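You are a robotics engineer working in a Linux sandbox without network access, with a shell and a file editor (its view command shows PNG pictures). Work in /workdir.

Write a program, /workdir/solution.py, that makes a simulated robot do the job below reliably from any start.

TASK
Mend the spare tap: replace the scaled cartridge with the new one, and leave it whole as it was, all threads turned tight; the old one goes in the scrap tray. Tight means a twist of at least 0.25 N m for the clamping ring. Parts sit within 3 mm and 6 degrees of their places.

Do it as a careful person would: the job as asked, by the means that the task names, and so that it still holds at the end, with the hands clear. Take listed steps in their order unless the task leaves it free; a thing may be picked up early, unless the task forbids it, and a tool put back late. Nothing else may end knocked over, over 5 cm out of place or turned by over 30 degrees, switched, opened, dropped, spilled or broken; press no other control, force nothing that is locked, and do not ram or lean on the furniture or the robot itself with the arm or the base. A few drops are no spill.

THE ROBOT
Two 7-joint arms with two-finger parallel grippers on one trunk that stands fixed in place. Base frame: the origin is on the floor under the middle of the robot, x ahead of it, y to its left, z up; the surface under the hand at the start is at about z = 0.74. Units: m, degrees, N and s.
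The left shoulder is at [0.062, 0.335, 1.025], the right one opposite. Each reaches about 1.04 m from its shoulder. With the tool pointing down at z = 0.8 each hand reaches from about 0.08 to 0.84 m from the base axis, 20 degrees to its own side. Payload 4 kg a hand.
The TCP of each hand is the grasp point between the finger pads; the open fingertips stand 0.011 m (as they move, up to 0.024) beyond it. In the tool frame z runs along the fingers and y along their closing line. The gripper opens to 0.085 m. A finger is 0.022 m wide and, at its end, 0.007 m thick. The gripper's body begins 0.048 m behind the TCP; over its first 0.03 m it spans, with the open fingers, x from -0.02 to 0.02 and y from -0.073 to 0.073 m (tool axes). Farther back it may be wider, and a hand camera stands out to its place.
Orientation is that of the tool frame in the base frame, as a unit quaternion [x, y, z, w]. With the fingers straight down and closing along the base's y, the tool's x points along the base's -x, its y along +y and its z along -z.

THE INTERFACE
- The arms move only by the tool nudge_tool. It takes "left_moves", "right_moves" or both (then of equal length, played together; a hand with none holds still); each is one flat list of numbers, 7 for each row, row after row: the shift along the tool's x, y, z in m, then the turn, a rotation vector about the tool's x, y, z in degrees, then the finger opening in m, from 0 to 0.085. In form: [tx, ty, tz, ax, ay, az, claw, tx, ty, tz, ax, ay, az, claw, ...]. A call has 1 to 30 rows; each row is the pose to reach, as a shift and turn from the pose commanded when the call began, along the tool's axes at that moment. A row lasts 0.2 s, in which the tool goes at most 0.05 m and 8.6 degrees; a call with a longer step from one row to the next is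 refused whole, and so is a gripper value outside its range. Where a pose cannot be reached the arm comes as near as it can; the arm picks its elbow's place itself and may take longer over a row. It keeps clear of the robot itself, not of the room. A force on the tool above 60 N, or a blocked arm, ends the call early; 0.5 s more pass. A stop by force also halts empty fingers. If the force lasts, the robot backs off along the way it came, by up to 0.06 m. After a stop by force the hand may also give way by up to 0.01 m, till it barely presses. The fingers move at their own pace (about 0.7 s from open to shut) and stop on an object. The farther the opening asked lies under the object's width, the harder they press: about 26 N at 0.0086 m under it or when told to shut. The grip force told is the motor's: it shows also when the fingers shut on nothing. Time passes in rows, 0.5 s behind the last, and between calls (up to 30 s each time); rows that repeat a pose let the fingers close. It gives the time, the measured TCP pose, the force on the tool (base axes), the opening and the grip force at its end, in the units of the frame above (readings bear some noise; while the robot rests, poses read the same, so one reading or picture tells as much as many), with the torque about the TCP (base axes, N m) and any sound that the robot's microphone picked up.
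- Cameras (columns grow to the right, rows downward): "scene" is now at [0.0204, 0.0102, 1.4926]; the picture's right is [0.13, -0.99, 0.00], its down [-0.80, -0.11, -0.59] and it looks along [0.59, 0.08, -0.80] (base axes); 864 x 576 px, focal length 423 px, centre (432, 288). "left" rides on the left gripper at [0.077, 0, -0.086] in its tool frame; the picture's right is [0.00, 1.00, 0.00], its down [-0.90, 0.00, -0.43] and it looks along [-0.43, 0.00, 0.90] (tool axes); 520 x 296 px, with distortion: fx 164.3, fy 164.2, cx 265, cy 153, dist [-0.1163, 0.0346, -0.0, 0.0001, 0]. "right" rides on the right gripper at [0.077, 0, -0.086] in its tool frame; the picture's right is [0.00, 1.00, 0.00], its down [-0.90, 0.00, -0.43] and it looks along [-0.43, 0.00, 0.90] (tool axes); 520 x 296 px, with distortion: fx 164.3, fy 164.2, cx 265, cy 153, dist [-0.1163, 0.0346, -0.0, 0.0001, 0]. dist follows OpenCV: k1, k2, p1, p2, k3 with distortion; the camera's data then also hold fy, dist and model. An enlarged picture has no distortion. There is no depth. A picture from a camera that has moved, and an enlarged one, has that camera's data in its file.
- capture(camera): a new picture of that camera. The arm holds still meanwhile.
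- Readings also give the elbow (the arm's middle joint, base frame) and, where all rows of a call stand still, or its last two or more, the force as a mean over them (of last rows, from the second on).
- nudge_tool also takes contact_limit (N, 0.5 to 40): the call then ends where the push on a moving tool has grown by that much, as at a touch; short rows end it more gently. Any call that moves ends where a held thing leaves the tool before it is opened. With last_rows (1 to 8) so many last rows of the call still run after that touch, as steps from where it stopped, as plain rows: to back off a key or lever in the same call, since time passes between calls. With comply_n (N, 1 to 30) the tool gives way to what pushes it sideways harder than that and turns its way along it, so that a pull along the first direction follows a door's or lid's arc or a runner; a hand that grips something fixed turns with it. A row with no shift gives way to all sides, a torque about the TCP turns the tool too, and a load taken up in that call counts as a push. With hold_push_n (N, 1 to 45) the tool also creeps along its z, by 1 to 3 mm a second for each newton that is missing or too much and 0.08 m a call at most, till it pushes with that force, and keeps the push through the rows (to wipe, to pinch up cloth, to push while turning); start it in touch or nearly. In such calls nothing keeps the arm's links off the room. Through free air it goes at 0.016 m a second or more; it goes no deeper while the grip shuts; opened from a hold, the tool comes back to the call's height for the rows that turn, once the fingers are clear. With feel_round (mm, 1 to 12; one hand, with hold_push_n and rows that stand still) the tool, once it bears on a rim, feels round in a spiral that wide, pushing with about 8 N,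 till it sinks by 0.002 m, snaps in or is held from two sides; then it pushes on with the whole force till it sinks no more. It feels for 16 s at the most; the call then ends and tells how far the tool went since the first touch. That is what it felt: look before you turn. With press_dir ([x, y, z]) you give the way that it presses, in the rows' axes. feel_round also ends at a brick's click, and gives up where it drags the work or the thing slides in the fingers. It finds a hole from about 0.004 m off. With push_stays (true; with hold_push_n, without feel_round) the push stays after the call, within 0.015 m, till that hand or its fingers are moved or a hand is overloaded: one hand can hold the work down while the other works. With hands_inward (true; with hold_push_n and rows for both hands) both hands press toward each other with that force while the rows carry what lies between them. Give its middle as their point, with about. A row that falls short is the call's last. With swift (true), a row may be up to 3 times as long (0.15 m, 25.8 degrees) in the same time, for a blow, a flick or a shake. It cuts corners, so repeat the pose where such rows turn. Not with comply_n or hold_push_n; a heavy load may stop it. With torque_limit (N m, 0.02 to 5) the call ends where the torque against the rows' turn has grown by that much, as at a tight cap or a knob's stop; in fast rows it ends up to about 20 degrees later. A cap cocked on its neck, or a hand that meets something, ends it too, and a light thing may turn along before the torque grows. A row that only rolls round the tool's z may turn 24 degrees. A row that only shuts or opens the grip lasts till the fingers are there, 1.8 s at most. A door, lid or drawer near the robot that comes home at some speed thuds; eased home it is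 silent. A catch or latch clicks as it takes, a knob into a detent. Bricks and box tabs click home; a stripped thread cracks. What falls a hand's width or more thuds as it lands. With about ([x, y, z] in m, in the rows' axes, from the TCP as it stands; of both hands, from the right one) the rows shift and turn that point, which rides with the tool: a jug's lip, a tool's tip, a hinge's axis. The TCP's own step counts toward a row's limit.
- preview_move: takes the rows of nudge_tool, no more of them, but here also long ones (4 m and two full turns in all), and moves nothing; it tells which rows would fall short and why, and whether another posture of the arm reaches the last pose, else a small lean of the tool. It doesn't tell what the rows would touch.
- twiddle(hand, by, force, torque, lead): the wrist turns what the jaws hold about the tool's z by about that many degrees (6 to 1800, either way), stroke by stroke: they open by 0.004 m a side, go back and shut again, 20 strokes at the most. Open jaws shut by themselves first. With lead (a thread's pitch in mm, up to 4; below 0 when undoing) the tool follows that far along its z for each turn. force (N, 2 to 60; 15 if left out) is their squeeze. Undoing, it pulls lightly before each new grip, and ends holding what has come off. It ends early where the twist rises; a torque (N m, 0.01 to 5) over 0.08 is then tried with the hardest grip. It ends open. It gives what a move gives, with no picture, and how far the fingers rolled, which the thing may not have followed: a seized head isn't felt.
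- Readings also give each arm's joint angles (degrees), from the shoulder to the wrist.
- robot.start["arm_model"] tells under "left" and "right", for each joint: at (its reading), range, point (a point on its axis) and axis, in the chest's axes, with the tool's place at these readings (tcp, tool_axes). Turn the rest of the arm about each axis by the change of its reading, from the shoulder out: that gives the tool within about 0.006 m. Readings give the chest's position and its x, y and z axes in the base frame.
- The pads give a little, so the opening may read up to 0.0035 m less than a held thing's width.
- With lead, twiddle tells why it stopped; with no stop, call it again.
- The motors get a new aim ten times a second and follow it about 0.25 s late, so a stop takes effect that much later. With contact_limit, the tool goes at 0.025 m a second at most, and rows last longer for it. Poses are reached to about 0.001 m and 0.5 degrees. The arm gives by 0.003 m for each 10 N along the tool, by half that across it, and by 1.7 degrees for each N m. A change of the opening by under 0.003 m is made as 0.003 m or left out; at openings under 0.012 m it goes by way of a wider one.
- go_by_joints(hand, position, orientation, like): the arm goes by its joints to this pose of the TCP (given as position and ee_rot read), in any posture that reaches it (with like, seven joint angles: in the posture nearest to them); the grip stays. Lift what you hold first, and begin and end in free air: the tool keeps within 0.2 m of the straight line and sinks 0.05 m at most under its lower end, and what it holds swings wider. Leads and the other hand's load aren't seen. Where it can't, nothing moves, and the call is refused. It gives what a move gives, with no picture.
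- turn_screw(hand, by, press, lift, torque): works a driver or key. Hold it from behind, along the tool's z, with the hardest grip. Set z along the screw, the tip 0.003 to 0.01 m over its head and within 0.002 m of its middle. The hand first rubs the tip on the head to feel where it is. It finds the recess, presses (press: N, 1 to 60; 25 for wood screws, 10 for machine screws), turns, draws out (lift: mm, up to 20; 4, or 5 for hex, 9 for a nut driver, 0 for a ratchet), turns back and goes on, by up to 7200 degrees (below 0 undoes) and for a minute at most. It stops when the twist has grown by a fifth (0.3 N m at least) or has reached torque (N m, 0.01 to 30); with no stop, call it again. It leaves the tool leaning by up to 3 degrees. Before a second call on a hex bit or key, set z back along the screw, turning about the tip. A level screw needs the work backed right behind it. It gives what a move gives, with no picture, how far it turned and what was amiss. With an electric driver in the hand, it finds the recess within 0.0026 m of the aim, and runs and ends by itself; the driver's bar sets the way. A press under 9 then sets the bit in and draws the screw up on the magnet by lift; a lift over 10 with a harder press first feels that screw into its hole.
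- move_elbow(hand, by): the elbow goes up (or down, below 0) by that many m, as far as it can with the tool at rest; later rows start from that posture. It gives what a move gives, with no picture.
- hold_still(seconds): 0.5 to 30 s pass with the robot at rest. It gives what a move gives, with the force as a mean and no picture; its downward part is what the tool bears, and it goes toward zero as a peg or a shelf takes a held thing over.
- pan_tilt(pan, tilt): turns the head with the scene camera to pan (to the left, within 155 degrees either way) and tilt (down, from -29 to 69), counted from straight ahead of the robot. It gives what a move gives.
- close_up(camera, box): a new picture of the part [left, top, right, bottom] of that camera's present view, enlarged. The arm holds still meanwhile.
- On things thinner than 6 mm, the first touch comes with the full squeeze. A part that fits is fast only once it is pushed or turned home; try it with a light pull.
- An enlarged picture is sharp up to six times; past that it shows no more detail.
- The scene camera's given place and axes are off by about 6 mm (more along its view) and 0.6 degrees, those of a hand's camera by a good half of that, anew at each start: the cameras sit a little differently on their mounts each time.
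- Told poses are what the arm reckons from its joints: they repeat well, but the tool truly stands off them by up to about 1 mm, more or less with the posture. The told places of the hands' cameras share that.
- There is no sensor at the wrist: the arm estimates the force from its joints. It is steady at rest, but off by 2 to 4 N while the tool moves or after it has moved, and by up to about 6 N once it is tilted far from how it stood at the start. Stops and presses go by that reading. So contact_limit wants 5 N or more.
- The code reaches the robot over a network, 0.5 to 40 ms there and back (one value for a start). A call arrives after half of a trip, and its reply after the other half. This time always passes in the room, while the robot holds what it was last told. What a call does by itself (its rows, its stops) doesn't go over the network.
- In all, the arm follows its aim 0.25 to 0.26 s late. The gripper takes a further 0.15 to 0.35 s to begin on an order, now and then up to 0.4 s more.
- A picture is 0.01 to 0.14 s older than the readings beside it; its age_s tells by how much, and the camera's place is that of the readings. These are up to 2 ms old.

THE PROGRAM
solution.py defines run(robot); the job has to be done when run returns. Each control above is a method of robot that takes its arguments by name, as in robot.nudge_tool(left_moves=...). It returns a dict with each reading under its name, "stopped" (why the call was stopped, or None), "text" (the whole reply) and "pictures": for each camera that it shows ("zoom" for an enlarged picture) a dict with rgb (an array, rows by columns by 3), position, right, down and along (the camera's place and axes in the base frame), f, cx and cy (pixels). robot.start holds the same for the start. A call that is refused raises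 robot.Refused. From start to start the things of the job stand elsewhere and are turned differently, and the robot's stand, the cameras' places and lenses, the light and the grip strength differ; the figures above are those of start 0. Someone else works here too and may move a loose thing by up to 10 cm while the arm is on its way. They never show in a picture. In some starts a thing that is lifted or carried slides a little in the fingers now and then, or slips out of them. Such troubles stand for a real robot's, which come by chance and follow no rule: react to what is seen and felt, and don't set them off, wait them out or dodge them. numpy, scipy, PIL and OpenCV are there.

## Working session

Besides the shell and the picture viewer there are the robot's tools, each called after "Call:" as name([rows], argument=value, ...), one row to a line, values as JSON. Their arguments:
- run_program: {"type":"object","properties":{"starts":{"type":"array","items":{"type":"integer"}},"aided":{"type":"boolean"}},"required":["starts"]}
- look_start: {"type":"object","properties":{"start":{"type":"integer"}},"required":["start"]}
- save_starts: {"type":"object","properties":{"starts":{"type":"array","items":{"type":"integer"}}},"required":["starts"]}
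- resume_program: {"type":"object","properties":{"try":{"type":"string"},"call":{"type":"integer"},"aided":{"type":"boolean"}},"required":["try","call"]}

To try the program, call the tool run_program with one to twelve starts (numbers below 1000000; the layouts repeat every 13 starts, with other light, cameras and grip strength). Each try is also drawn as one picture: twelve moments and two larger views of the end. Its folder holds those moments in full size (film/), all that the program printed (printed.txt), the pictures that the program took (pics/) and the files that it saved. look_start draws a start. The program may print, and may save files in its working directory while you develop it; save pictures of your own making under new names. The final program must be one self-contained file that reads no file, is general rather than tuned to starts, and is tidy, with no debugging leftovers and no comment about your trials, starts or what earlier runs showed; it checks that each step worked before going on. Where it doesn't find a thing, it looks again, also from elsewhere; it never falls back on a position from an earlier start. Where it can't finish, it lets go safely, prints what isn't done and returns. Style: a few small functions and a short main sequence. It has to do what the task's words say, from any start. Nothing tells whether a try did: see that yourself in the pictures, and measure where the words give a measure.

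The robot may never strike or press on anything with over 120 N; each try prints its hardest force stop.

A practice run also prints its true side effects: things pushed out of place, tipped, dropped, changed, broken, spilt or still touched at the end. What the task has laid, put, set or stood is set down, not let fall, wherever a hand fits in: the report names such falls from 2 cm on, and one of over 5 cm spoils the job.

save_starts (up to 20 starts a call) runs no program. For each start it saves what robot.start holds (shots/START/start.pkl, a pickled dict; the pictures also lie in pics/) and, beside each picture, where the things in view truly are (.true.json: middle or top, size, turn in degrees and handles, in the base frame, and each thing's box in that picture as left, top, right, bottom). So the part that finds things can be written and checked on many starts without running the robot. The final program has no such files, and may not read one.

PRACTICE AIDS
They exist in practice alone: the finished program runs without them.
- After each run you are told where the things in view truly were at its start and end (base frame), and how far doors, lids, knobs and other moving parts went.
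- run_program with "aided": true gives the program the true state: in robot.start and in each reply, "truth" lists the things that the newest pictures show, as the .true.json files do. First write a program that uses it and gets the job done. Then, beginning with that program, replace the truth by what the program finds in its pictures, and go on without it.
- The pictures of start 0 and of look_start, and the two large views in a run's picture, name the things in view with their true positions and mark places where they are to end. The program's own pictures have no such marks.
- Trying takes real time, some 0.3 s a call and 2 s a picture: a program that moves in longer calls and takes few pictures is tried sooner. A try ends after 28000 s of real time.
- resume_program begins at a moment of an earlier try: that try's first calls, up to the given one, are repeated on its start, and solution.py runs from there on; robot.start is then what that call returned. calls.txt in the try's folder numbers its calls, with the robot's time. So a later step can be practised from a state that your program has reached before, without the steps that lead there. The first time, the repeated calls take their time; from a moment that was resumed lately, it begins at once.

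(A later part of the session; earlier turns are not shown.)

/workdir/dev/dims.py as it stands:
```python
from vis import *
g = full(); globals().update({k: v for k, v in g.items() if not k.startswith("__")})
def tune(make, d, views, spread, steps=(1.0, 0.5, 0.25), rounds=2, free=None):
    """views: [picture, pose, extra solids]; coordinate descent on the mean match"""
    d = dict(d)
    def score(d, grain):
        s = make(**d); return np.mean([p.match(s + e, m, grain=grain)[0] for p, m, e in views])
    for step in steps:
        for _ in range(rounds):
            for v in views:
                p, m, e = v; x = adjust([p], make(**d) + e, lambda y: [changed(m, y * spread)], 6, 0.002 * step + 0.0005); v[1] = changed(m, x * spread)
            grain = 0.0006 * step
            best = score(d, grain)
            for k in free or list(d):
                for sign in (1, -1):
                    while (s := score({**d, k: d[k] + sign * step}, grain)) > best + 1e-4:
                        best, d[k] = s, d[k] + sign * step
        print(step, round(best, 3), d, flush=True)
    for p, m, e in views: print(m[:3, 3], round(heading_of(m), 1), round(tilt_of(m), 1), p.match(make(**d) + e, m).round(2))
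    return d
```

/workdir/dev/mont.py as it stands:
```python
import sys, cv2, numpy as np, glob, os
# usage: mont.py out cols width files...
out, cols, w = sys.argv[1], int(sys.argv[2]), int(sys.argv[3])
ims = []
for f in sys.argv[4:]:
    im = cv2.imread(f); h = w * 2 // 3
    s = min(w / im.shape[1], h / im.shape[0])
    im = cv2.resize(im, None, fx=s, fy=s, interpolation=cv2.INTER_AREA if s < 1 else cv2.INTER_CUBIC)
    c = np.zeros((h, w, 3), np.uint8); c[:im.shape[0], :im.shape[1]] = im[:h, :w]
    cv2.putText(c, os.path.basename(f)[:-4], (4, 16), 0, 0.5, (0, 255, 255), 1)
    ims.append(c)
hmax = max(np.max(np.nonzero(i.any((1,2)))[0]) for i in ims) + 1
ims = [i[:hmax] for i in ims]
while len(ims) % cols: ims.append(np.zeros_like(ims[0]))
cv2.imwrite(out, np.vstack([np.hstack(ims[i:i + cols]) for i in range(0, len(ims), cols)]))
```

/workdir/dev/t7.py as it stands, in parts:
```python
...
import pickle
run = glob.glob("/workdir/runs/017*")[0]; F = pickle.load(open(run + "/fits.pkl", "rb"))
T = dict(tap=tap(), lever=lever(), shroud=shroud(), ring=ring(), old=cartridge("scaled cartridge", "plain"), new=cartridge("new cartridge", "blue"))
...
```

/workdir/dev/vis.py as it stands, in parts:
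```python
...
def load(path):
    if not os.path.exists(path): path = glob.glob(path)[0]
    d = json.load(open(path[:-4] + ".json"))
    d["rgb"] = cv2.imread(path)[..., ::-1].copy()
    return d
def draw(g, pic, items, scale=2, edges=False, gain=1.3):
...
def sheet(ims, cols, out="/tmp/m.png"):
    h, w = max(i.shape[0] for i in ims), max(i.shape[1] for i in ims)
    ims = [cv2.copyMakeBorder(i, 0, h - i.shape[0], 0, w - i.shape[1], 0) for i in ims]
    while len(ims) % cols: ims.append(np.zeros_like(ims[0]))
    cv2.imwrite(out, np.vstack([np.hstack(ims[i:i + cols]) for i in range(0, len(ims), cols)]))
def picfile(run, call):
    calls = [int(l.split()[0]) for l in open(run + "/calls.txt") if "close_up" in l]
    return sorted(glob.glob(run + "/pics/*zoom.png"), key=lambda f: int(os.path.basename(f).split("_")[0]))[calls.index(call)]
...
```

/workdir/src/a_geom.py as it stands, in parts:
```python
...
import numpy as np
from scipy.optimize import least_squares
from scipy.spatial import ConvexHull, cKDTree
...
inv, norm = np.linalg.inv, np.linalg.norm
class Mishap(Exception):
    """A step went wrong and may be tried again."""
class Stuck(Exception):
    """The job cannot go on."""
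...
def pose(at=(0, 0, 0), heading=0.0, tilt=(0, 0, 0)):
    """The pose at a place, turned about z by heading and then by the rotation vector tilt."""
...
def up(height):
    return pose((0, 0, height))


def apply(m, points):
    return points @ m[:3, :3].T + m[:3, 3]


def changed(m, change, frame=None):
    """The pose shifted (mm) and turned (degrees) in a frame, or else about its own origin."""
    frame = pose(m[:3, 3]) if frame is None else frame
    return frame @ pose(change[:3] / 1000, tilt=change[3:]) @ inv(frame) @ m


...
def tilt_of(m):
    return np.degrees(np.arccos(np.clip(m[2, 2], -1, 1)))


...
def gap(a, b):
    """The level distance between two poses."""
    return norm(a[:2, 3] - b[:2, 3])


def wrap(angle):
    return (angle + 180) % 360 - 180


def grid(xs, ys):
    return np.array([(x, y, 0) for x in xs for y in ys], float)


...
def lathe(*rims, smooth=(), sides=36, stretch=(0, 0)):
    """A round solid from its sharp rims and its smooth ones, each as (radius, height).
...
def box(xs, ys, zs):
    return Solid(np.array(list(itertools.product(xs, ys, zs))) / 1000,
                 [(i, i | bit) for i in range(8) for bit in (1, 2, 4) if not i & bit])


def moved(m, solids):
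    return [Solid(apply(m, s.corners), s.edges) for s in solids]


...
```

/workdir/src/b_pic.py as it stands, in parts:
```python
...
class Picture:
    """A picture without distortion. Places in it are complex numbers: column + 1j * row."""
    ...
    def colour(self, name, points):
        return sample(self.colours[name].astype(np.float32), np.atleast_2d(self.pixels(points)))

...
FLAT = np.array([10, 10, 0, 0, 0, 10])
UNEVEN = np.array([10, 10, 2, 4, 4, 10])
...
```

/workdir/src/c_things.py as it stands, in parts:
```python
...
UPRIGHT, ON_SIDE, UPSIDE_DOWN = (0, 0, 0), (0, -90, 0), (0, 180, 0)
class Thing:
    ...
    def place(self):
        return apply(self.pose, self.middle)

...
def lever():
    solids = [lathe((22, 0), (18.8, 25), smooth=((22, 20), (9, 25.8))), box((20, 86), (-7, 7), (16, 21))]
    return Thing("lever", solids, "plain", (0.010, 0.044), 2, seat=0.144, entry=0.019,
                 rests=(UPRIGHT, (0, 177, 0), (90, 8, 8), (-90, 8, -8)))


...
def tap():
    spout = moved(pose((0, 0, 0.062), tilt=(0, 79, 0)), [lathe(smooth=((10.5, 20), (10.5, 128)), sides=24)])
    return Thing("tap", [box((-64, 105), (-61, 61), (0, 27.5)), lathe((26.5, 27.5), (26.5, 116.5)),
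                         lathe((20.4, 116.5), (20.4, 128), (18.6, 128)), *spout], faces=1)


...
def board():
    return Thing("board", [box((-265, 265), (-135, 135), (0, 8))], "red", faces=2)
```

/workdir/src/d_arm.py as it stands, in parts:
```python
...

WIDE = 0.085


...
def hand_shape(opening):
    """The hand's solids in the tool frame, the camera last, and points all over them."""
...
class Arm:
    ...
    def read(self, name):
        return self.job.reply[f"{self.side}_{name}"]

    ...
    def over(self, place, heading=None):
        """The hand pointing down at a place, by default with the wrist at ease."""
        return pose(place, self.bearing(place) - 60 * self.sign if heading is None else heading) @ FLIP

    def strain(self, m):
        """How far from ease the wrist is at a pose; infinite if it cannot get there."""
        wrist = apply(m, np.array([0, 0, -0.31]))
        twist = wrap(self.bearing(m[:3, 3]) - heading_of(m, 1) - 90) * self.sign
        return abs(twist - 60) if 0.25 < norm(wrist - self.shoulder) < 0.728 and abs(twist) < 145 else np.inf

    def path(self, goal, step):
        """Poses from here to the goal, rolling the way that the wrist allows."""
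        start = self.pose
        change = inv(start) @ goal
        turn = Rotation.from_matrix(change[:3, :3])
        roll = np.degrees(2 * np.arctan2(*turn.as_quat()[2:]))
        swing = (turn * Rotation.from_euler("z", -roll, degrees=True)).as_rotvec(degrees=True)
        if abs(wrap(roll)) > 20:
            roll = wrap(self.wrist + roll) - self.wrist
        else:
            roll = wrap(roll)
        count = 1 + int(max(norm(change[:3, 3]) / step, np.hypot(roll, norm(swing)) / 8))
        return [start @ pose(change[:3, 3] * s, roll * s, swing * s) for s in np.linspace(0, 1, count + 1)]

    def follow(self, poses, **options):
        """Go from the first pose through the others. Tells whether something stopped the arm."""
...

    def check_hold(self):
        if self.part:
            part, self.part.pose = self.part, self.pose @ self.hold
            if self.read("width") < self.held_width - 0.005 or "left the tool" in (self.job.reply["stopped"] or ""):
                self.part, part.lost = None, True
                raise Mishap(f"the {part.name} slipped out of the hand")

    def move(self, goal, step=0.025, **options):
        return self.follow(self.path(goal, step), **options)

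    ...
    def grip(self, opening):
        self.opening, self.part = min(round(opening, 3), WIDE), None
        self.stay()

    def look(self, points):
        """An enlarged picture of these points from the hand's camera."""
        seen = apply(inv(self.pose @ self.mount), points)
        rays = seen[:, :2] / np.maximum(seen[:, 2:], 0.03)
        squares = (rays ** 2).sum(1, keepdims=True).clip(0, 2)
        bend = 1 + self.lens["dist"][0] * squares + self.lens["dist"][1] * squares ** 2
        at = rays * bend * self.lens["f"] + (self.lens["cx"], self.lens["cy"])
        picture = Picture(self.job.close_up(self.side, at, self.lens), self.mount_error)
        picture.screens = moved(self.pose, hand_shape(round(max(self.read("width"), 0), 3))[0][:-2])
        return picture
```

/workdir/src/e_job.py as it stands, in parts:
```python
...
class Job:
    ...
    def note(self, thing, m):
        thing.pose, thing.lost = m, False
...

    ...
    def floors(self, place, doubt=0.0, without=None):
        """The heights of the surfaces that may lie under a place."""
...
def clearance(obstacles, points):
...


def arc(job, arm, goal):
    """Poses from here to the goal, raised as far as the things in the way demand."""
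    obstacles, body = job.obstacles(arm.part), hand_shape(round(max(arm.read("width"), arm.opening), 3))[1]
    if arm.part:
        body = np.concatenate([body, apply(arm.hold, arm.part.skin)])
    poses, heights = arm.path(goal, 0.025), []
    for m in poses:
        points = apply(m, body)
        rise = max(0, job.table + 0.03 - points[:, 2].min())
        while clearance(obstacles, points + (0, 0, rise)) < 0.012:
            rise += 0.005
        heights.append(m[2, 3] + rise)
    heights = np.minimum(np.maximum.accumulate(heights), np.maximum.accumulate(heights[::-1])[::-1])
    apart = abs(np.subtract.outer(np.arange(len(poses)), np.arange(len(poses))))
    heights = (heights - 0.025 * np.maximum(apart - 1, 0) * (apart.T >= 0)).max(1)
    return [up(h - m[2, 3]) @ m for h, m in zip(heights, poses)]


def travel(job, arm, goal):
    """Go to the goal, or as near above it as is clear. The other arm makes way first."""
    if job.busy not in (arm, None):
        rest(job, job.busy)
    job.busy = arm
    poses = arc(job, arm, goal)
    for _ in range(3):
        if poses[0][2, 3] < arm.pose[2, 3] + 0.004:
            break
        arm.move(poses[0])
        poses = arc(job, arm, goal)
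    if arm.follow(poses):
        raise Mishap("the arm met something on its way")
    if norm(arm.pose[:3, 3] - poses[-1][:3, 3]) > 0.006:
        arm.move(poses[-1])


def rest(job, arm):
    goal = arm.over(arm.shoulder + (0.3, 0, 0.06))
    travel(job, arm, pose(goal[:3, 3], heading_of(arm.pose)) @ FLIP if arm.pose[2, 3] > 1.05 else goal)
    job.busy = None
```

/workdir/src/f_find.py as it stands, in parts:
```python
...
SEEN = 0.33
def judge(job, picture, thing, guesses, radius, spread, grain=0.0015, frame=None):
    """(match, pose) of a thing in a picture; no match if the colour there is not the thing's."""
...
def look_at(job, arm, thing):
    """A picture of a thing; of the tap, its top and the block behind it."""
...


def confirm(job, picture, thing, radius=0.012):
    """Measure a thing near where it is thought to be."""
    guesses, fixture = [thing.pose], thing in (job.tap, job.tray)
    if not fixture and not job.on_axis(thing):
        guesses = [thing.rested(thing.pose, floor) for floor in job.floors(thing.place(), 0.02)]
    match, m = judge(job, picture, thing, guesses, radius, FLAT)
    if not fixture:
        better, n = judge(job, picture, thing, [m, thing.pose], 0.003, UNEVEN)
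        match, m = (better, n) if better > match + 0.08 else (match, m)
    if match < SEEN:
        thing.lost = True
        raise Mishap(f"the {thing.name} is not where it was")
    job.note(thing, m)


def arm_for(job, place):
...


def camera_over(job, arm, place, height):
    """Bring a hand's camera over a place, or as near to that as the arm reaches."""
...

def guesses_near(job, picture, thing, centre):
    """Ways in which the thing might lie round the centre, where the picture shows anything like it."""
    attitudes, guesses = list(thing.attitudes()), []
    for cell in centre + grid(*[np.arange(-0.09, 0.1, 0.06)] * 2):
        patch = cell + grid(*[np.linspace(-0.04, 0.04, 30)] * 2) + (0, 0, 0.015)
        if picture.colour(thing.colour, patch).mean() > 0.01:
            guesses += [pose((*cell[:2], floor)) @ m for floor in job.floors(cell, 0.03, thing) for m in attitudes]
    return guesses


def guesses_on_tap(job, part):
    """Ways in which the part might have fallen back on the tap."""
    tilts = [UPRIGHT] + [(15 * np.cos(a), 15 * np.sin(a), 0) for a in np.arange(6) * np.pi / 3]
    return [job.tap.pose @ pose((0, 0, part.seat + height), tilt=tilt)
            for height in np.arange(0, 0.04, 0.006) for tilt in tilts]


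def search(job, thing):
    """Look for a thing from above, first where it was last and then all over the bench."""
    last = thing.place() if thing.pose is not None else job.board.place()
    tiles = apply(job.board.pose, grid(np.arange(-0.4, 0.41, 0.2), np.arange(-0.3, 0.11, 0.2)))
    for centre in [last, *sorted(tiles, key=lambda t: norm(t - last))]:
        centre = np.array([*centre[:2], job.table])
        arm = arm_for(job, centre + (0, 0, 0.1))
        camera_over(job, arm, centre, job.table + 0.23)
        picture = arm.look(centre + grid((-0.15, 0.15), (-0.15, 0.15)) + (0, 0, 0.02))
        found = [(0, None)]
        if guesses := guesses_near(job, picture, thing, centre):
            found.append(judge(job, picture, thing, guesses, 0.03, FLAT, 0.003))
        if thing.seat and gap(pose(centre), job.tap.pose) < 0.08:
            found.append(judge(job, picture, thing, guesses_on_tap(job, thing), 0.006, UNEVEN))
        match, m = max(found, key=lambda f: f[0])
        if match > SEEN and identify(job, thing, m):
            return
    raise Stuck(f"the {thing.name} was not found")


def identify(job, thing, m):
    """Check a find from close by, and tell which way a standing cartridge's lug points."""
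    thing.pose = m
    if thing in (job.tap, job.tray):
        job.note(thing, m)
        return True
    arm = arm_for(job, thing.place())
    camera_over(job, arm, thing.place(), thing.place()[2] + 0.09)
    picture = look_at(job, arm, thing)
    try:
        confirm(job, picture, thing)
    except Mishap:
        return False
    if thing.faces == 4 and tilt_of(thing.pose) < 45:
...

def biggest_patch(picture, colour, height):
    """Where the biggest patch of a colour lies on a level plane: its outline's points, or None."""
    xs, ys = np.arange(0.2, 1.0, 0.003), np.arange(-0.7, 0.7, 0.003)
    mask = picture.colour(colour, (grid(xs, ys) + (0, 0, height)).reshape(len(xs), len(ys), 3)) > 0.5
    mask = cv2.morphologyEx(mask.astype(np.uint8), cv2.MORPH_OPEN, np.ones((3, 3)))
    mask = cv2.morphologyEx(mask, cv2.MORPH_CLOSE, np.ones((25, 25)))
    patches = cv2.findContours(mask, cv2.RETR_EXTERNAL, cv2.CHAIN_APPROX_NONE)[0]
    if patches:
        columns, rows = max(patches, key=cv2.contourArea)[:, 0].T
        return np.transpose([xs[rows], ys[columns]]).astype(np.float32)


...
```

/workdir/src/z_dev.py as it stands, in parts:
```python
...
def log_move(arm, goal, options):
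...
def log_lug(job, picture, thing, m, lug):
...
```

View /tmp/m.png

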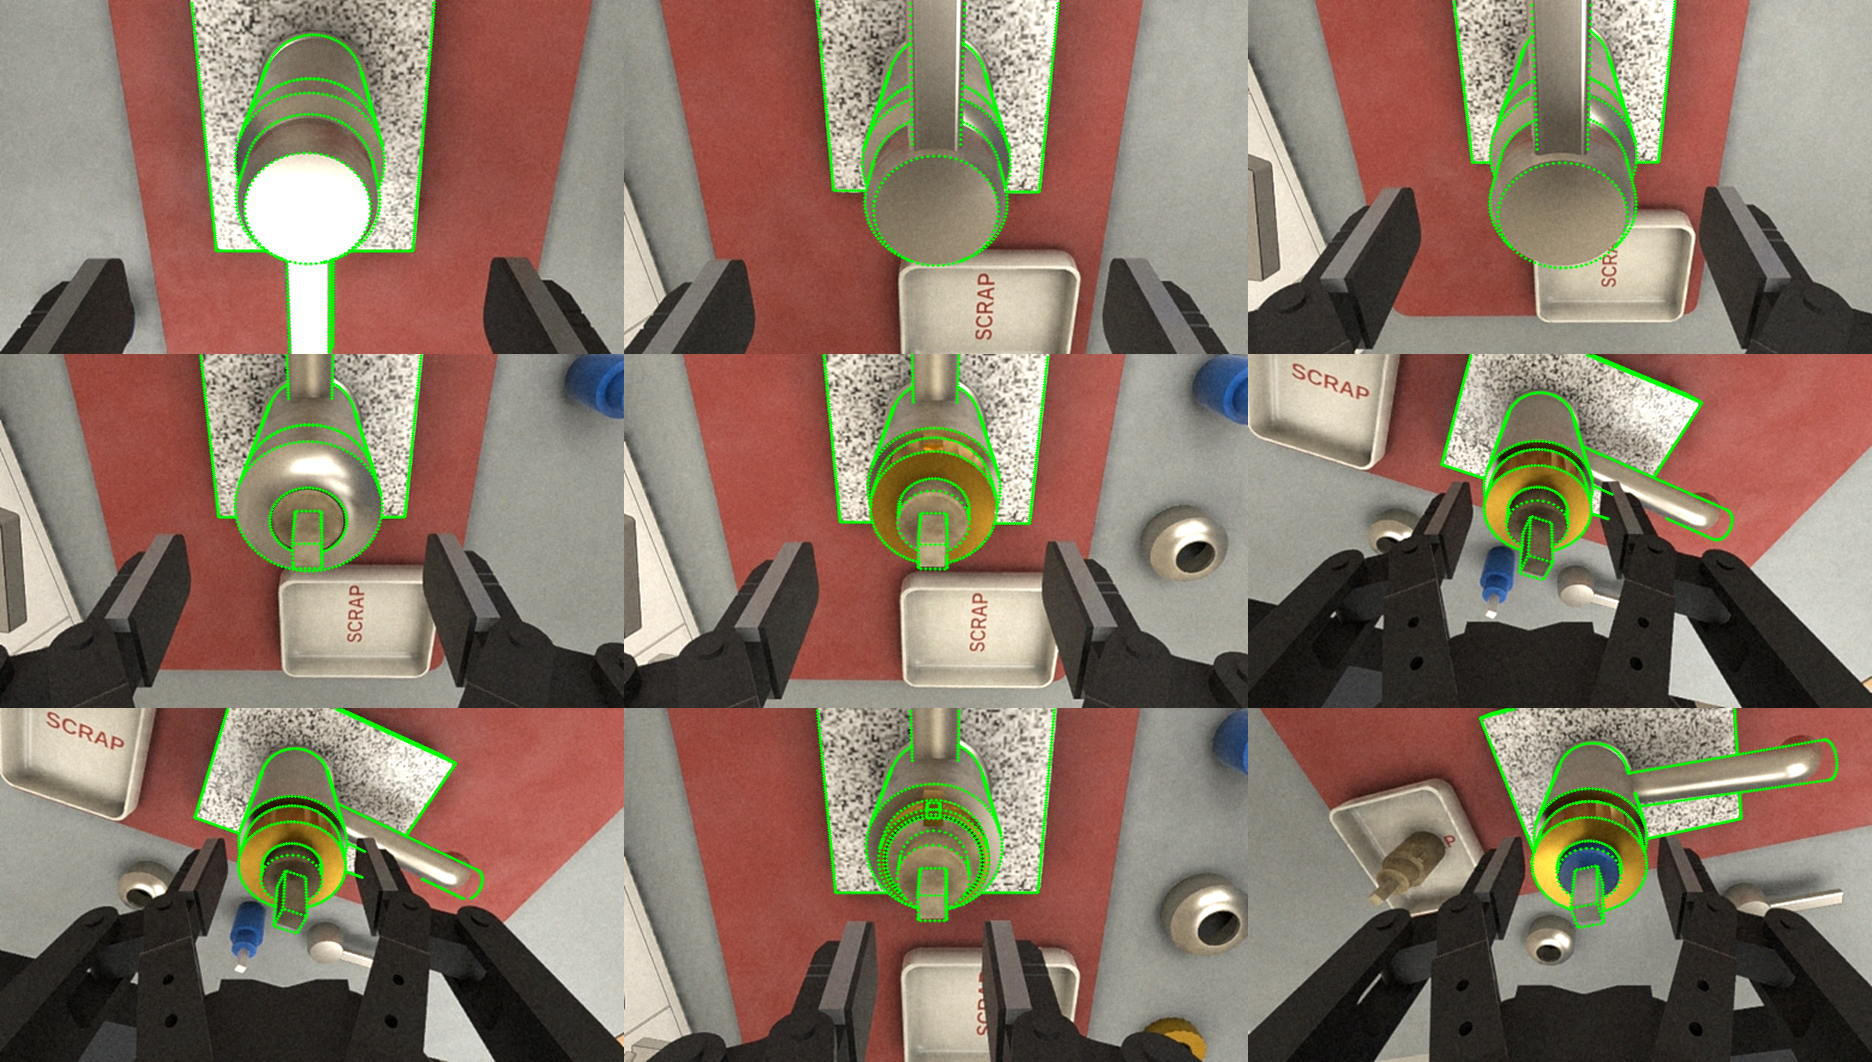

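```bash
cd /workdir/dev; cat > t8.py <<'E'
from dims import *
import pickle
run = glob.glob("/workdir/runs/017*")[0]; F = pickle.load(open(run + "/fits.pkl", "rb"))
err = changed(np.eye(4), np.array([2.2, 2.6, -3.1, 0.4, -0.2, -0.2]))
def pic(k, call=None):
    return Picture(load(picfile(run, call or F[k]["call"] - 1)), err)
def make(r=22, h=19, rt=18.7, ht=25, end=86, w=7, lo=15, hi=21, pitch=0, z0=0):
    return [lathe((r, z0), (rt, ht), smooth=((r, h), (9, ht + 0.5))), *moved(pose((0.02, 0, 0.02), tilt=(0, -pitch, 0)), [box((0, end - 20), (-w, w), (lo - 20, hi - 20))])]
views = []
for k in (61, 63, 66, 68, 3, 4, 5, 15):
    p = pic(k, {3: 12, 4: 15}.get(k)); m = F[k]["pose"]
    if k == 63: m = pose((0.6422, 0.0622, 0.9247), -90.6)
    if k in (66, 68): m = pose((0.4605, 0.0630, 0.7398), -90.6)
    if k in (3, 4, 5, 15): m = pose((0.6423, 0.0605, 0.7478 + 0.144), -90)
    views.append([p, m, []])
d = tune(make, dict(r=22, h=20, rt=18.7, ht=25.5, end=86, w=7, lo=16, hi=21, pitch=0, z0=0), views, np.array([0.05, 0.05, 0, 0, 0, 10]), (1, 0.5, 0.25))
sheet([draw(g, p, [(make(**d), m)], 1.2) for p, m, e in views], 3)
E
OMP_NUM_THREADS=1 python3 t8.py
```

```text
1 0.689 {'r': 21, 'h': 21, 'rt': 18.7, 'ht': 25.5, 'end': 84, 'w': 7, 'lo': 17, 'hi': 21, 'pitch': 3, 'z0': 1}
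0.5 0.58 {'r': 21.5, 'h': 20.5, 'rt': 18.7, 'ht': 25.0, 'end': 84, 'w': 7, 'lo': 17, 'hi': 21, 'pitch': 3, 'z0': 2.5}
0.25 0.585 {'r': 21.5, 'h': 20.5, 'rt': 18.7, 'ht': 25.25, 'end': 84, 'w': 7, 'lo': 17, 'hi': 21, 'pitch': 3, 'z0': 2.5}
[ 0.4608 -0.0547  0.7398] -89.1 0.0 [0.73]
[0.6422 0.0622 0.9247] -91.4 0.0 [0.63]
[0.4604 0.0631 0.7398] -90.0 0.0 [0.59]
[0.4605 0.063  0.7398] -90.1 0.0 [0.6]
[0.6424 0.0605 0.8918] -90.8 0.0 [0.65]
[0.6424 0.0605 0.8918] -89.4 0.0 [0.46]
[0.6424 0.0605 0.8918] -89.4 0.0 [0.4]
[0.6423 0.0605 0.8918] -90.7 0.0 [0.62]
```

View /tmp/m.png

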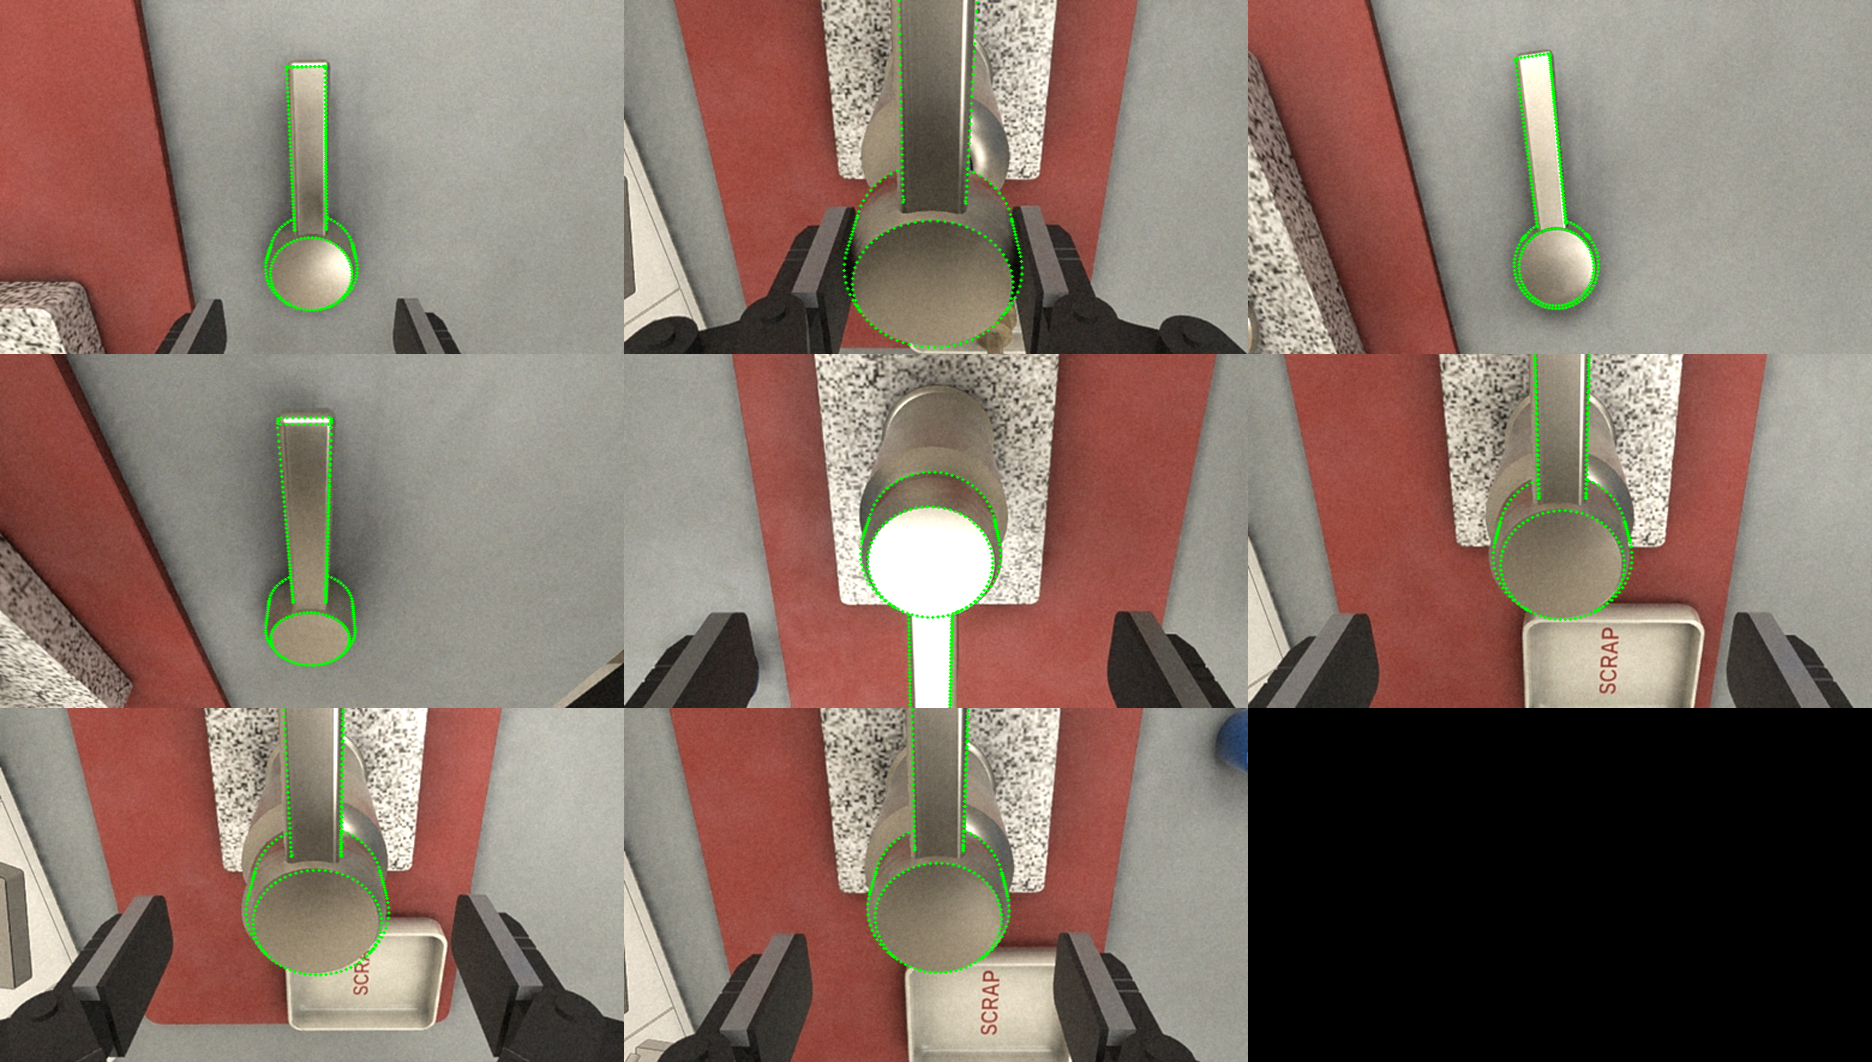

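```bash
cd /workdir; awk '$1>=444 && $1<=452' runs/017_start0/log.txt | cut -c1-200; ls runs/017_start0/pics/*.true.json 2>/dev/null | wc -l; python3 - <<'E'
import json,glob,os
fs=sorted(glob.glob('/workdir/runs/017_start0/pics/*.true.json'), key=lambda f:int(os.path.basename(f).split('_')[0]))
for f in fs[25:48]:
    d=json.load(open(f)); t={x['name']:x for x in d['things']}
    print(os.path.basename(f), t.get('clamping ring'), t.get('spare tap',{}).get('yaw'))
E
```

```text
 444  553.0    l p=[0.6412 0.0618 0.9067] h=-84.7 tilt=1.1 err=[-0.8  0.3  0.3] F=[-0.4, -1.9, 0.6] Tz=0.07 w=0.0531 wr=-96  
 445  555.0    l p=[0.6421 0.0616 0.8861] h=-84.7 tilt=1.7 err=[0.1 0.1 2.7] F=[-1.1, -1.5, 2.8] Tz=0.01 w=0.0531 wr=-94 {'contact_limit': 6} ['stopped in row 6 (left hand): the force on the tool chan
 445  555.0 put_on shroud high -0.0003 off [0.0001 0.0001]
 445  555.0 put_on shroud high -0.0003 off [0.0001 0.0001]
 446  556.5    l p=[0.6423 0.0617 0.8839] h=-84.8 tilt=1.9 err= F=[-6.0, 2.3, 21.4] Tz=-0.06 w=0.0531 wr=-94 {'hold_push_n': 24} ['heard: snap']
 447  558.1    l p=[0.6423 0.0618 0.8839] h=-84.8 tilt=1.9 err= F=[-1.5, -1.2, 1.4] Tz=0.03 w=0.0736 wr=-94  
 447  558.1 STEP press_on lever real 1106
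 448  559.1    l p=[0.642  0.0603 0.906 ] h=-84.4 tilt=1.5 err=[ -0.3  -1.5 -14.9] F=[-1.0, -0.1, 1.1] Tz=-0.02 w=0.0644 wr=-96  
 449  560.1    l p=[0.642  0.0609 0.9413] h=-84.4 tilt=1.4 err=[0.  0.6 0.6] F=[-1.2, 0.0, 0.5] Tz=-0.2 w=0.0644 wr=-97  
 450  563.0    l p=[ 0.4605 -0.0544  0.8161] h=-90.2 tilt=0.2 err=[ 0.1 -0.   0.2] F=[-0.4, -1.1, 3.4] Tz=-0.13 w=0.0644 wr=-96  
 451  563.0 FIT 61 lever match=0.59 col=1.00 p=[ 0.4608 -0.0547  0.7398] h=-89.3 tilt=0.0 TRUE [0.462, -0.088, 0.753] yaw 0.0 tilt 0 err=[-1.2  0.8 -0.3]
 451  563.0 FIT 62 lever match=0.64 col=1.00 p=[ 0.4606 -0.0542  0.7382] h=-89.3 tilt=0.8 TRUE [0.462, -0.088, 0.753] yaw 0.0 tilt 0 err=[-1.3  1.5 -2. ]
 452  564.2    l p=[ 0.4609 -0.0553  0.7885] h=-89.4 tilt=0.3 err=[ 0.1 -0.6  0.1] F=[-1.6, -2.7, 1.9] Tz=-0.05 w=0.0644 wr=-96  
0
```

```bash
cd /workdir; python3 - <<'E'
import pickle, numpy as np
np.set_printoptions(precision=3, suppress=True)
st=pickle.load(open('shots/0/start.pkl','rb'))
for side in ('left','right'):
    m=st['arm_model'][side]
    print(side, {k:v for k,v in m.items() if k!='joints'})
    for j in m.get('joints', []): print('  ', j)
E
sed -n '24,46p' runs/017_start0/log.txt | grep -v FIT | cut -c1-120 | head -30
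```

```text
left {'at': [24.53, -1.3, -3.11, 80.72, -0.03, 100.44, 152.57], 'range': [[-175.0, 175.0], [-126.0, 126.0], [-175.0, 175.0], [2.0, 145.0], [-175.0, 175.0], [-117.0, 117.0], [-175.0, 175.0]], 'point': [[0.06, 0.33, -0.1284], [0.0622, 0.3349, 0.0], [0.0605, 0.3427, 0.2103], [0.0532, 0.339, 0.4206], [0.2318, 0.2383, 0.4589], [0.3239, 0.1898, 0.4783], [0.3242, 0.1896, 0.3109]], 'axis': [[0.0, 0.0, -1.0], [0.4151, 0.9098, 0.0], [-0.0207, 0.0094, 0.9997], [0.4638, 0.8859, 0.0012], [0.8708, -0.4561, 0.1836], [0.4639, 0.8859, 0.0007], [0.0024, -0.0005, -1.0]], 'slides': [False, False, False, False, False, False, False], 'tcp': [0.3246, 0.1895, 0.1688], 'tool_axes': [[-1.0, 0.0036, -0.0024], [0.0036, 1.0, -0.0005], [0.0024, -0.0005, -1.0]]}
right {'at': [34.62, 7.81, -1.56, 78.64, 0.21, 93.55, 143.83], 'range': [[-175.0, 175.0], [-126.0, 126.0], [-175.0, 175.0], [2.0, 145.0], [-175.0, 175.0], [-117.0, 117.0], [-175.0, 175.0]], 'point': [[0.06, -0.33, -0.1284], [0.0631, -0.3344, 0.0], [0.0902, -0.3234, 0.2084], [0.11, -0.302, 0.4169], [0.2742, -0.1742, 0.4298], [0.3595, -0.1116, 0.4364], [0.3594, -0.1115, 0.2689]], 'axis': [[0.0, 0.0, 1.0], [-0.5681, 0.8229, 0.0], [-0.1119, -0.0772, -0.9907], [-0.5901, 0.8073, 0.0037], [-0.8059, -0.5888, -0.062], [-0.59, 0.8074, 0.0], [-0.0001, -0.0001, 1.0]], 'slides': [False, False, False, False, False, False, False], 'tcp': [0.3594, -0.1115, 0.1269], 'tool_axes': [[-1.0, 0.0003, -0.0001], [0.0003, 1.0, 0.0001], [0.0001, 0.0001, -1.0]]}
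  19   29.3    l p=[0.6435 0.0592 0.9384] h=-90.2 tilt=0.3 err=[-0.2  0.5  1.1] F=[-1.7, -1.0, 0.1] Tz=0.11 w=0.0848 wr=
  20   31.5    l p=[ 0.5053 -0.0449  0.9645] h=-106.6 tilt=0.5 err=[ 0.8  0.1 -5.3] F=[0.0, -0.7, 1.5] Tz=0.13 w=0.0848 
  22   34.4    l p=[ 0.4929 -0.046   0.8718] h=-107.5 tilt=0.5 err=[-0.9 -0.2 -0.1] F=[-0.7, -0.6, 0.1] Tz=0.1 w=0.0848 
  24   37.4    l p=[ 0.4828 -0.1173  0.8115] h=-174.3 tilt=30.1 err=[ 0.  -0.1  0.1] F=[-1.4, -2.2, 0.8] Tz=0.19 w=0.054
  26   38.7    l p=[ 0.4838 -0.119   0.7896] h=-177.6 tilt=28.0 err=[-0.7  0.6 -0.2] F=[-0.5, -1.9, 0.2] Tz=0.2 w=0.0548
  27   40.6    l p=[ 0.485  -0.1198  0.7659] h=-177.6 tilt=28.6 err=[ 0.5 -0.2  1.1] F=[-3.4, -1.6, 3.2] Tz=0.14 w=0.055
  28   42.3    l p=[ 0.4846 -0.1215  0.7676] h=-177.2 tilt=28.5 err= F=[-3.1, -3.8, 4.3] Tz=0.12 w=0.037 wr=69  
  29   43.4    l p=[ 0.486  -0.1199  0.7984] h=-177.2 tilt=28.4 err=[ 1.4  1.6 -2.5] F=[1.0, -1.1, -0.4] Tz=0.12 w=0.037
  30   47.2    l p=[0.4599 0.0487 0.7944] h=-85.2 tilt=60.6 err=[-0.1  0.4 -2. ] F=[-0.3, -1.0, 0.6] Tz=0.22 w=0.037 wr=
  31   47.9    l p=[0.4593 0.0479 0.7781] h=-85.5 tilt=60.5 err=[-0.7 -0.4 -0.3] F=[-2.1, -0.7, -0.4] Tz=0.38 w=0.037 wr
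  32   49.8    l p=[0.4604 0.0472 0.7634] h=-86.2 tilt=60.4 err=[ 0.4 -1.1  4. ] F=[-1.4, -2.9, -0.7] Tz=0.37 w=0.037 wr
  32   49.8 set down new cartridge high 0.0000
  33   50.9    l p=[0.4601 0.0482 0.7634] h=-86.1 tilt=60.4 err= F=[-2.2, -2.0, -0.8] Tz=0.53 w=0.0578 wr=-21  
  34   51.9    l p=[0.4599 0.0478 0.7908] h=-86.1 tilt=60.3 err=[-0.2 -0.4 -0.2] F=[-1.2, -1.3, -0.6] Tz=0.25 w=0.0578 w
  35   52.6    l p=[0.4604 0.0479 0.8135] h=-86.1 tilt=60.3 err=[0.5 0.1 0.3] F=[-1.8, -1.8, 0.5] Tz=0.23 w=0.0578 wr=-2
  36   53.4    l p=[0.4602 0.0473 0.8327] h=-86.1 tilt=60.3 err=[-0.2 -0.6 -0.3] F=[0.3, 0.9, 0.9] Tz=0.0 w=0.0578 wr=-2
  37   55.7    l p=[0.4702 0.1128 0.9531] h=-96.2 tilt=0.5 err=[  0.7   0.7 -16.7] F=[-1.9, -2.4, 2.5] Tz=0.15 w=0.0578 
  38   56.5    l p=[0.4695 0.1124 0.9695] h=-96.2 tilt=0.4 err=[ 0.   0.3 -0.3] F=[-1.3, -0.2, -0.3] Tz=-0.2 w=0.0578 wr
```

```bash
cd /workdir; ls runs/017_start0/film; python3 dev/mont.py /tmp/m.png 2 800 $(ls runs/017_start0/film/* | sed -n '2,5p')
```

```text
00_0s.png
01_34s.png
02_59s.png
03_91s.png
04_119s.png
05_171s.png
06_216s.png
07_303s.png
08_375s.png
09_513s.png
10_606s.png
11_710s.png
```

View /tmp/m.png

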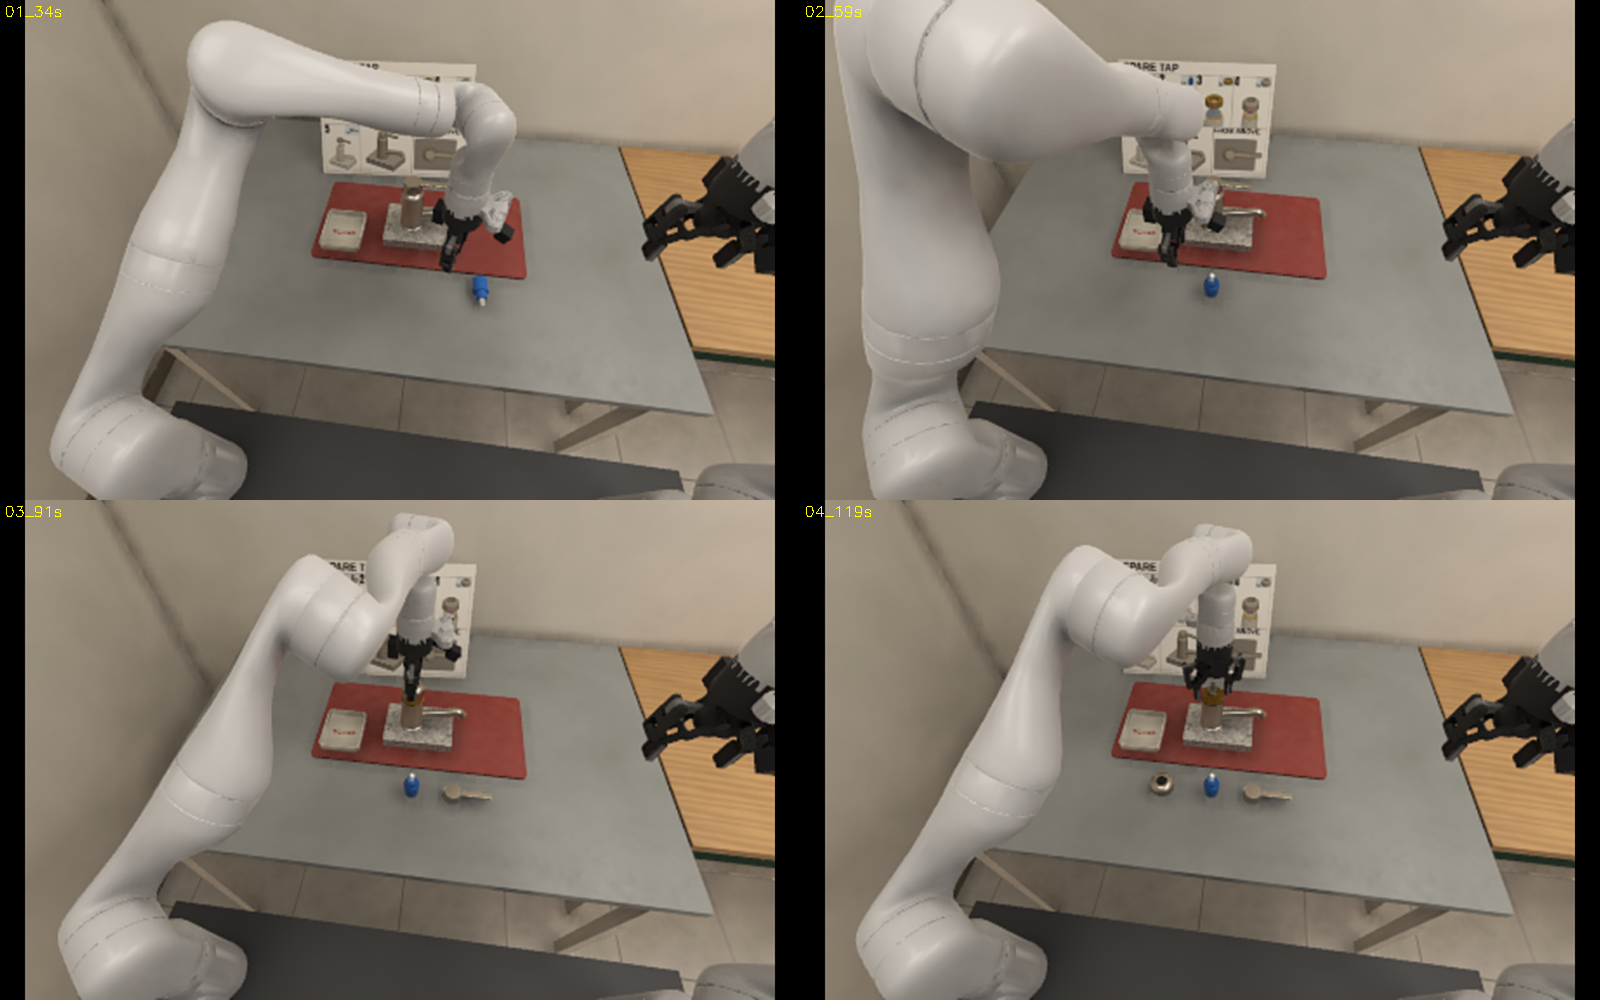

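```bash
cd /workdir; python3 - <<'E'
def sub(p, a, b):
    s = open(p).read(); assert s.count(a) == 1, (p, a, s.count(a)); open(p, 'w').write(s.replace(a, b))
def between(p, a, b, new):
    s = open(p).read(); i = s.index(a); j = s.index(b, i) if b else len(s); open(p, 'w').write(s[:i] + new + s[j:])

sub('src/a_geom.py', "from scipy.optimize import", "from scipy.ndimage import maximum_filter1d\nfrom scipy.optimize import")
sub('src/c_things.py', '''    solids = [lathe((22, 0), (18.8, 25), smooth=((22, 20), (9, 25.8))), box((20, 86), (-7, 7), (16, 21))]
''', '''    handle = moved(pose((0.02, 0, 0.0165), tilt=(0, -3, 0)), [box((0, 65), (-7, 7), (0, 4.5))])
    solids = [lathe((21.7, 2), (18.7, 25.2), smooth=((19, 0), (21.7, 20.5), (9, 25.8))), *handle]
''')
sub('src/c_things.py', "(0, 177, 0), (90, 8, 8), (-90, 8, -8)", "UPSIDE_DOWN, (90, 8, 8), (-90, 8, -8)")

between('src/d_arm.py', "    def strain(self, m):", "    def path(", '''    def wrist_angles(self, m):
        """The last three joints' angles at a pose with the elbow up, or None out of reach."""
        x, y, z = reach = apply(m, np.array([0, 0, -0.31])) - self.shoulder
        length = norm(reach)
        if not 0.25 < length < 0.728:
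            return None
        slope = np.arccos(z / length) + np.arccos((FOREARM ** 2 + length ** 2 - UPPER_ARM ** 2) / (2 * FOREARM * length))
        forearm = Rotation.from_euler("ZY", [np.arctan2(y, x), slope])
        swing, bend, twist = (forearm.inv() * Rotation.from_matrix(m[:3, :3])).as_euler("ZYZ", degrees=True)
        return swing, bend, wrap(twist + 180)

    def strain(self, m):
        """How far from ease the wrist is at a pose; infinite if it should not go there."""
        swing, bend, twist = self.wrist_angles(m) or (0, 0, 0)
        return abs(twist - 60 * self.sign) + abs(swing) if abs(swing) < 100 and 25 < bend < 114 and abs(twist) < 150 else np.inf

    def raise_elbow(self):
        """Long turns of the hand drag the elbow sideways; bring it back up."""
        across = np.cross((0, 0, 1), apply(self.pose, np.array([0, 0, -0.31])) - self.shoulder)
        if abs((self.read("elbow") - self.shoulder) @ across) > 0.04 * norm(across):
            self.job.reply = self.job.robot.move_elbow(hand=self.side, by=0.3)
            log_move(self, self.pose, {"elbow": 1})  #dev
            self.check_hold()

''')
sub('src/d_arm.py', "WIDE = 0.085\n", "WIDE, UPPER_ARM, FOREARM = 0.085, 0.421, 0.315\n")
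between('src/d_arm.py', "    def check_hold(self):", "    def move(", '''    def check_hold(self):
        if self.part:
            part, self.part.pose = self.part, self.pose @ self.hold
            if self.read("width") < 0.004 or "left the tool" in (self.job.reply["stopped"] or ""):
                part.lost = True
                self.grip(self.held_width + 0.02)
                raise Mishap(f"the {part.name} slipped out of the hand")

''')
sub('src/d_arm.py', '''    def look(self, points):''', '''    def let_go(self):
        """Open the fingers and lift them clear."""
        self.grip(self.read("width") + 0.02)
        self.move(up(0.045) @ self.pose)

    def look(self, points):''')

between('src/e_job.py', "def arc(job, arm, goal):", None, '''def arc(job, arm, goal):
    """Poses from here to the goal, raised as far as the things in the way demand."""
    obstacles = job.obstacles(arm.part)
    body = [hand_shape(round(max(opening, 0), 3))[1] for opening in (arm.read("width"), arm.opening)[:1 if arm.part else 2]]
    body = np.concatenate(body + ([apply(arm.hold, arm.part.skin)] if arm.part else []))
    line, needed = arm.path(goal, 0.025), []
    for m in line:
        points = apply(m, body)
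        rise = max(0, job.table + 0.03 - points[:, 2].min())
        while clearance(obstacles, points + (0, 0, rise)) < 0.012:
            rise += 0.005
        needed.append(m[2, 3] + rise)
    ridge = np.minimum(np.maximum.accumulate(needed), np.maximum.accumulate(needed[::-1])[::-1])
    ridge, poses = maximum_filter1d(ridge, 5), line[:1]
    for m, height in zip([line[0], *line, line[-1]], [ridge[0], *ridge, needed[-1]]):
        climb = height - poses[-1][2, 3]
        poses += [up(h - m[2, 3]) @ m for h in np.linspace(height - climb, height, 2 + int(abs(climb) / 0.025))[1:]]
    return poses


def travel(job, arm, goal):
    """Go to the goal, or as near above it as is clear. The other arm makes way first."""
    if job.busy not in (arm, None):
        rest(job, job.busy)
    job.busy, poses = arm, arc(job, arm, goal)
    if arm.follow(poses):
        raise Mishap("the arm met something on its way")
    arm.raise_elbow()
    if norm(arm.pose[:3, 3] - poses[-1][:3, 3]) > 0.006:
        arm.move(poses[-1])


def rest(job, arm):
    travel(job, arm, arm.over(arm.shoulder + (0.3, 0, 0.06)))
    job.busy = None


''')

sub('src/f_find.py', '''        match, m = (better, n) if better > match + 0.08 else (match, m)
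''', '''        if better > match + 0.08 and (abs(n[2, 3] - m[2, 3]) > 0.003 or abs(tilt_of(n) - tilt_of(m)) > 4):
            match, m = better, n
''')
between('src/f_find.py', "def guesses_near(", "def biggest_patch(", '''def guesses_on_tap(job, part):
    """Ways in which the part might have fallen back on the tap."""
    tilts = [UPRIGHT] + [(15 * np.cos(a), 15 * np.sin(a), 0) for a in np.arange(6) * np.pi / 3]
    return [job.tap.pose @ pose((0, 0, part.seat + height), tilt=tilt)
            for height in np.arange(0, 0.04, 0.006) for tilt in tilts]


def find(job, picture, thing, cells, radius):
    """(match, pose) of the thing within the radius of one of these places, however it lies."""
    attitudes, guesses, found = list(thing.attitudes()), [], [(0, None)]
    for cell in cells:
        patch = cell + grid(*[np.linspace(-0.04, 0.04, 30)] * 2) + (0, 0, 0.015)
        if picture.colour(thing.colour, patch).mean() > 0.01:
            guesses += [pose((*cell[:2], floor)) @ m for floor in job.floors(cell, radius, thing) for m in attitudes]
    if guesses:
        found.append(judge(job, picture, thing, guesses, radius, FLAT, radius / 10))
    if thing.seat and min(gap(pose(cell), job.tap.pose) for cell in cells) < 0.045:
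        found.append(judge(job, picture, thing, guesses_on_tap(job, thing), 0.006, UNEVEN))
    return max(found, key=lambda f: f[0])


def search(job, thing):
    """Look for a thing from above, first where it was last and then all over the bench."""
    last = thing.place() if thing.pose is not None else job.board.place()
    tiles = apply(job.board.pose, grid(np.arange(-0.4, 0.41, 0.2), np.arange(-0.3, 0.11, 0.2)))
    for centre in [last, *sorted(tiles, key=lambda t: norm(t - last))]:
        centre = np.array([*centre[:2], job.table])
        arm = arm_for(job, centre + (0, 0, 0.1))
        camera_over(job, arm, centre, job.table + 0.23)
        picture = arm.look(centre + grid((-0.15, 0.15), (-0.15, 0.15)) + (0, 0, 0.02))
        match, m = find(job, picture, thing, centre + grid(*[np.arange(-0.09, 0.1, 0.06)] * 2), 0.03)
        if match > SEEN and identify(job, thing, m):
            return
    raise Stuck(f"the {thing.name} was not found")


def identify(job, thing, m):
    """Check a find from close by and at a slant, and tell which way a standing cartridge's lug points."""
    if thing not in (job.tap, job.tray):
        thing.pose = m
        arm = arm_for(job, thing.place())
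        camera_over(job, arm, thing.place(), thing.place()[2] + 0.07, 0.03)
        picture = look_at(job, arm, thing)
        match, m = find(job, picture, thing, [thing.place()], 0.015)
        if match < SEEN:
            return False
    if thing.faces == 4 and tilt_of(m) < 45:
        _, m = judge(job, picture, thing, [m @ pose(heading=h) for h in range(0, 90, 10)], 0.0015, FLAT)
        lug = grid((0.019, 0.0195), (-0.001, 0, 0.001)) + (0, 0, 0.036)
        m = max((m @ pose(heading=h) for h in range(0, 360, 90)), key=lambda n: picture.colour(thing.colour, apply(n, lug)).mean())
        log_lug(job, picture, thing, m, lug)  #dev
    job.note(thing, m)
    return True


''')
E
grep -n "camera_over" src/*.py
```

```text
src/f_find.py:51:def camera_over(job, arm, place, height):
src/f_find.py:88:        camera_over(job, arm, centre, job.table + 0.23)
src/f_find.py:101:        camera_over(job, arm, thing.place(), thing.place()[2] + 0.07, 0.03)
```

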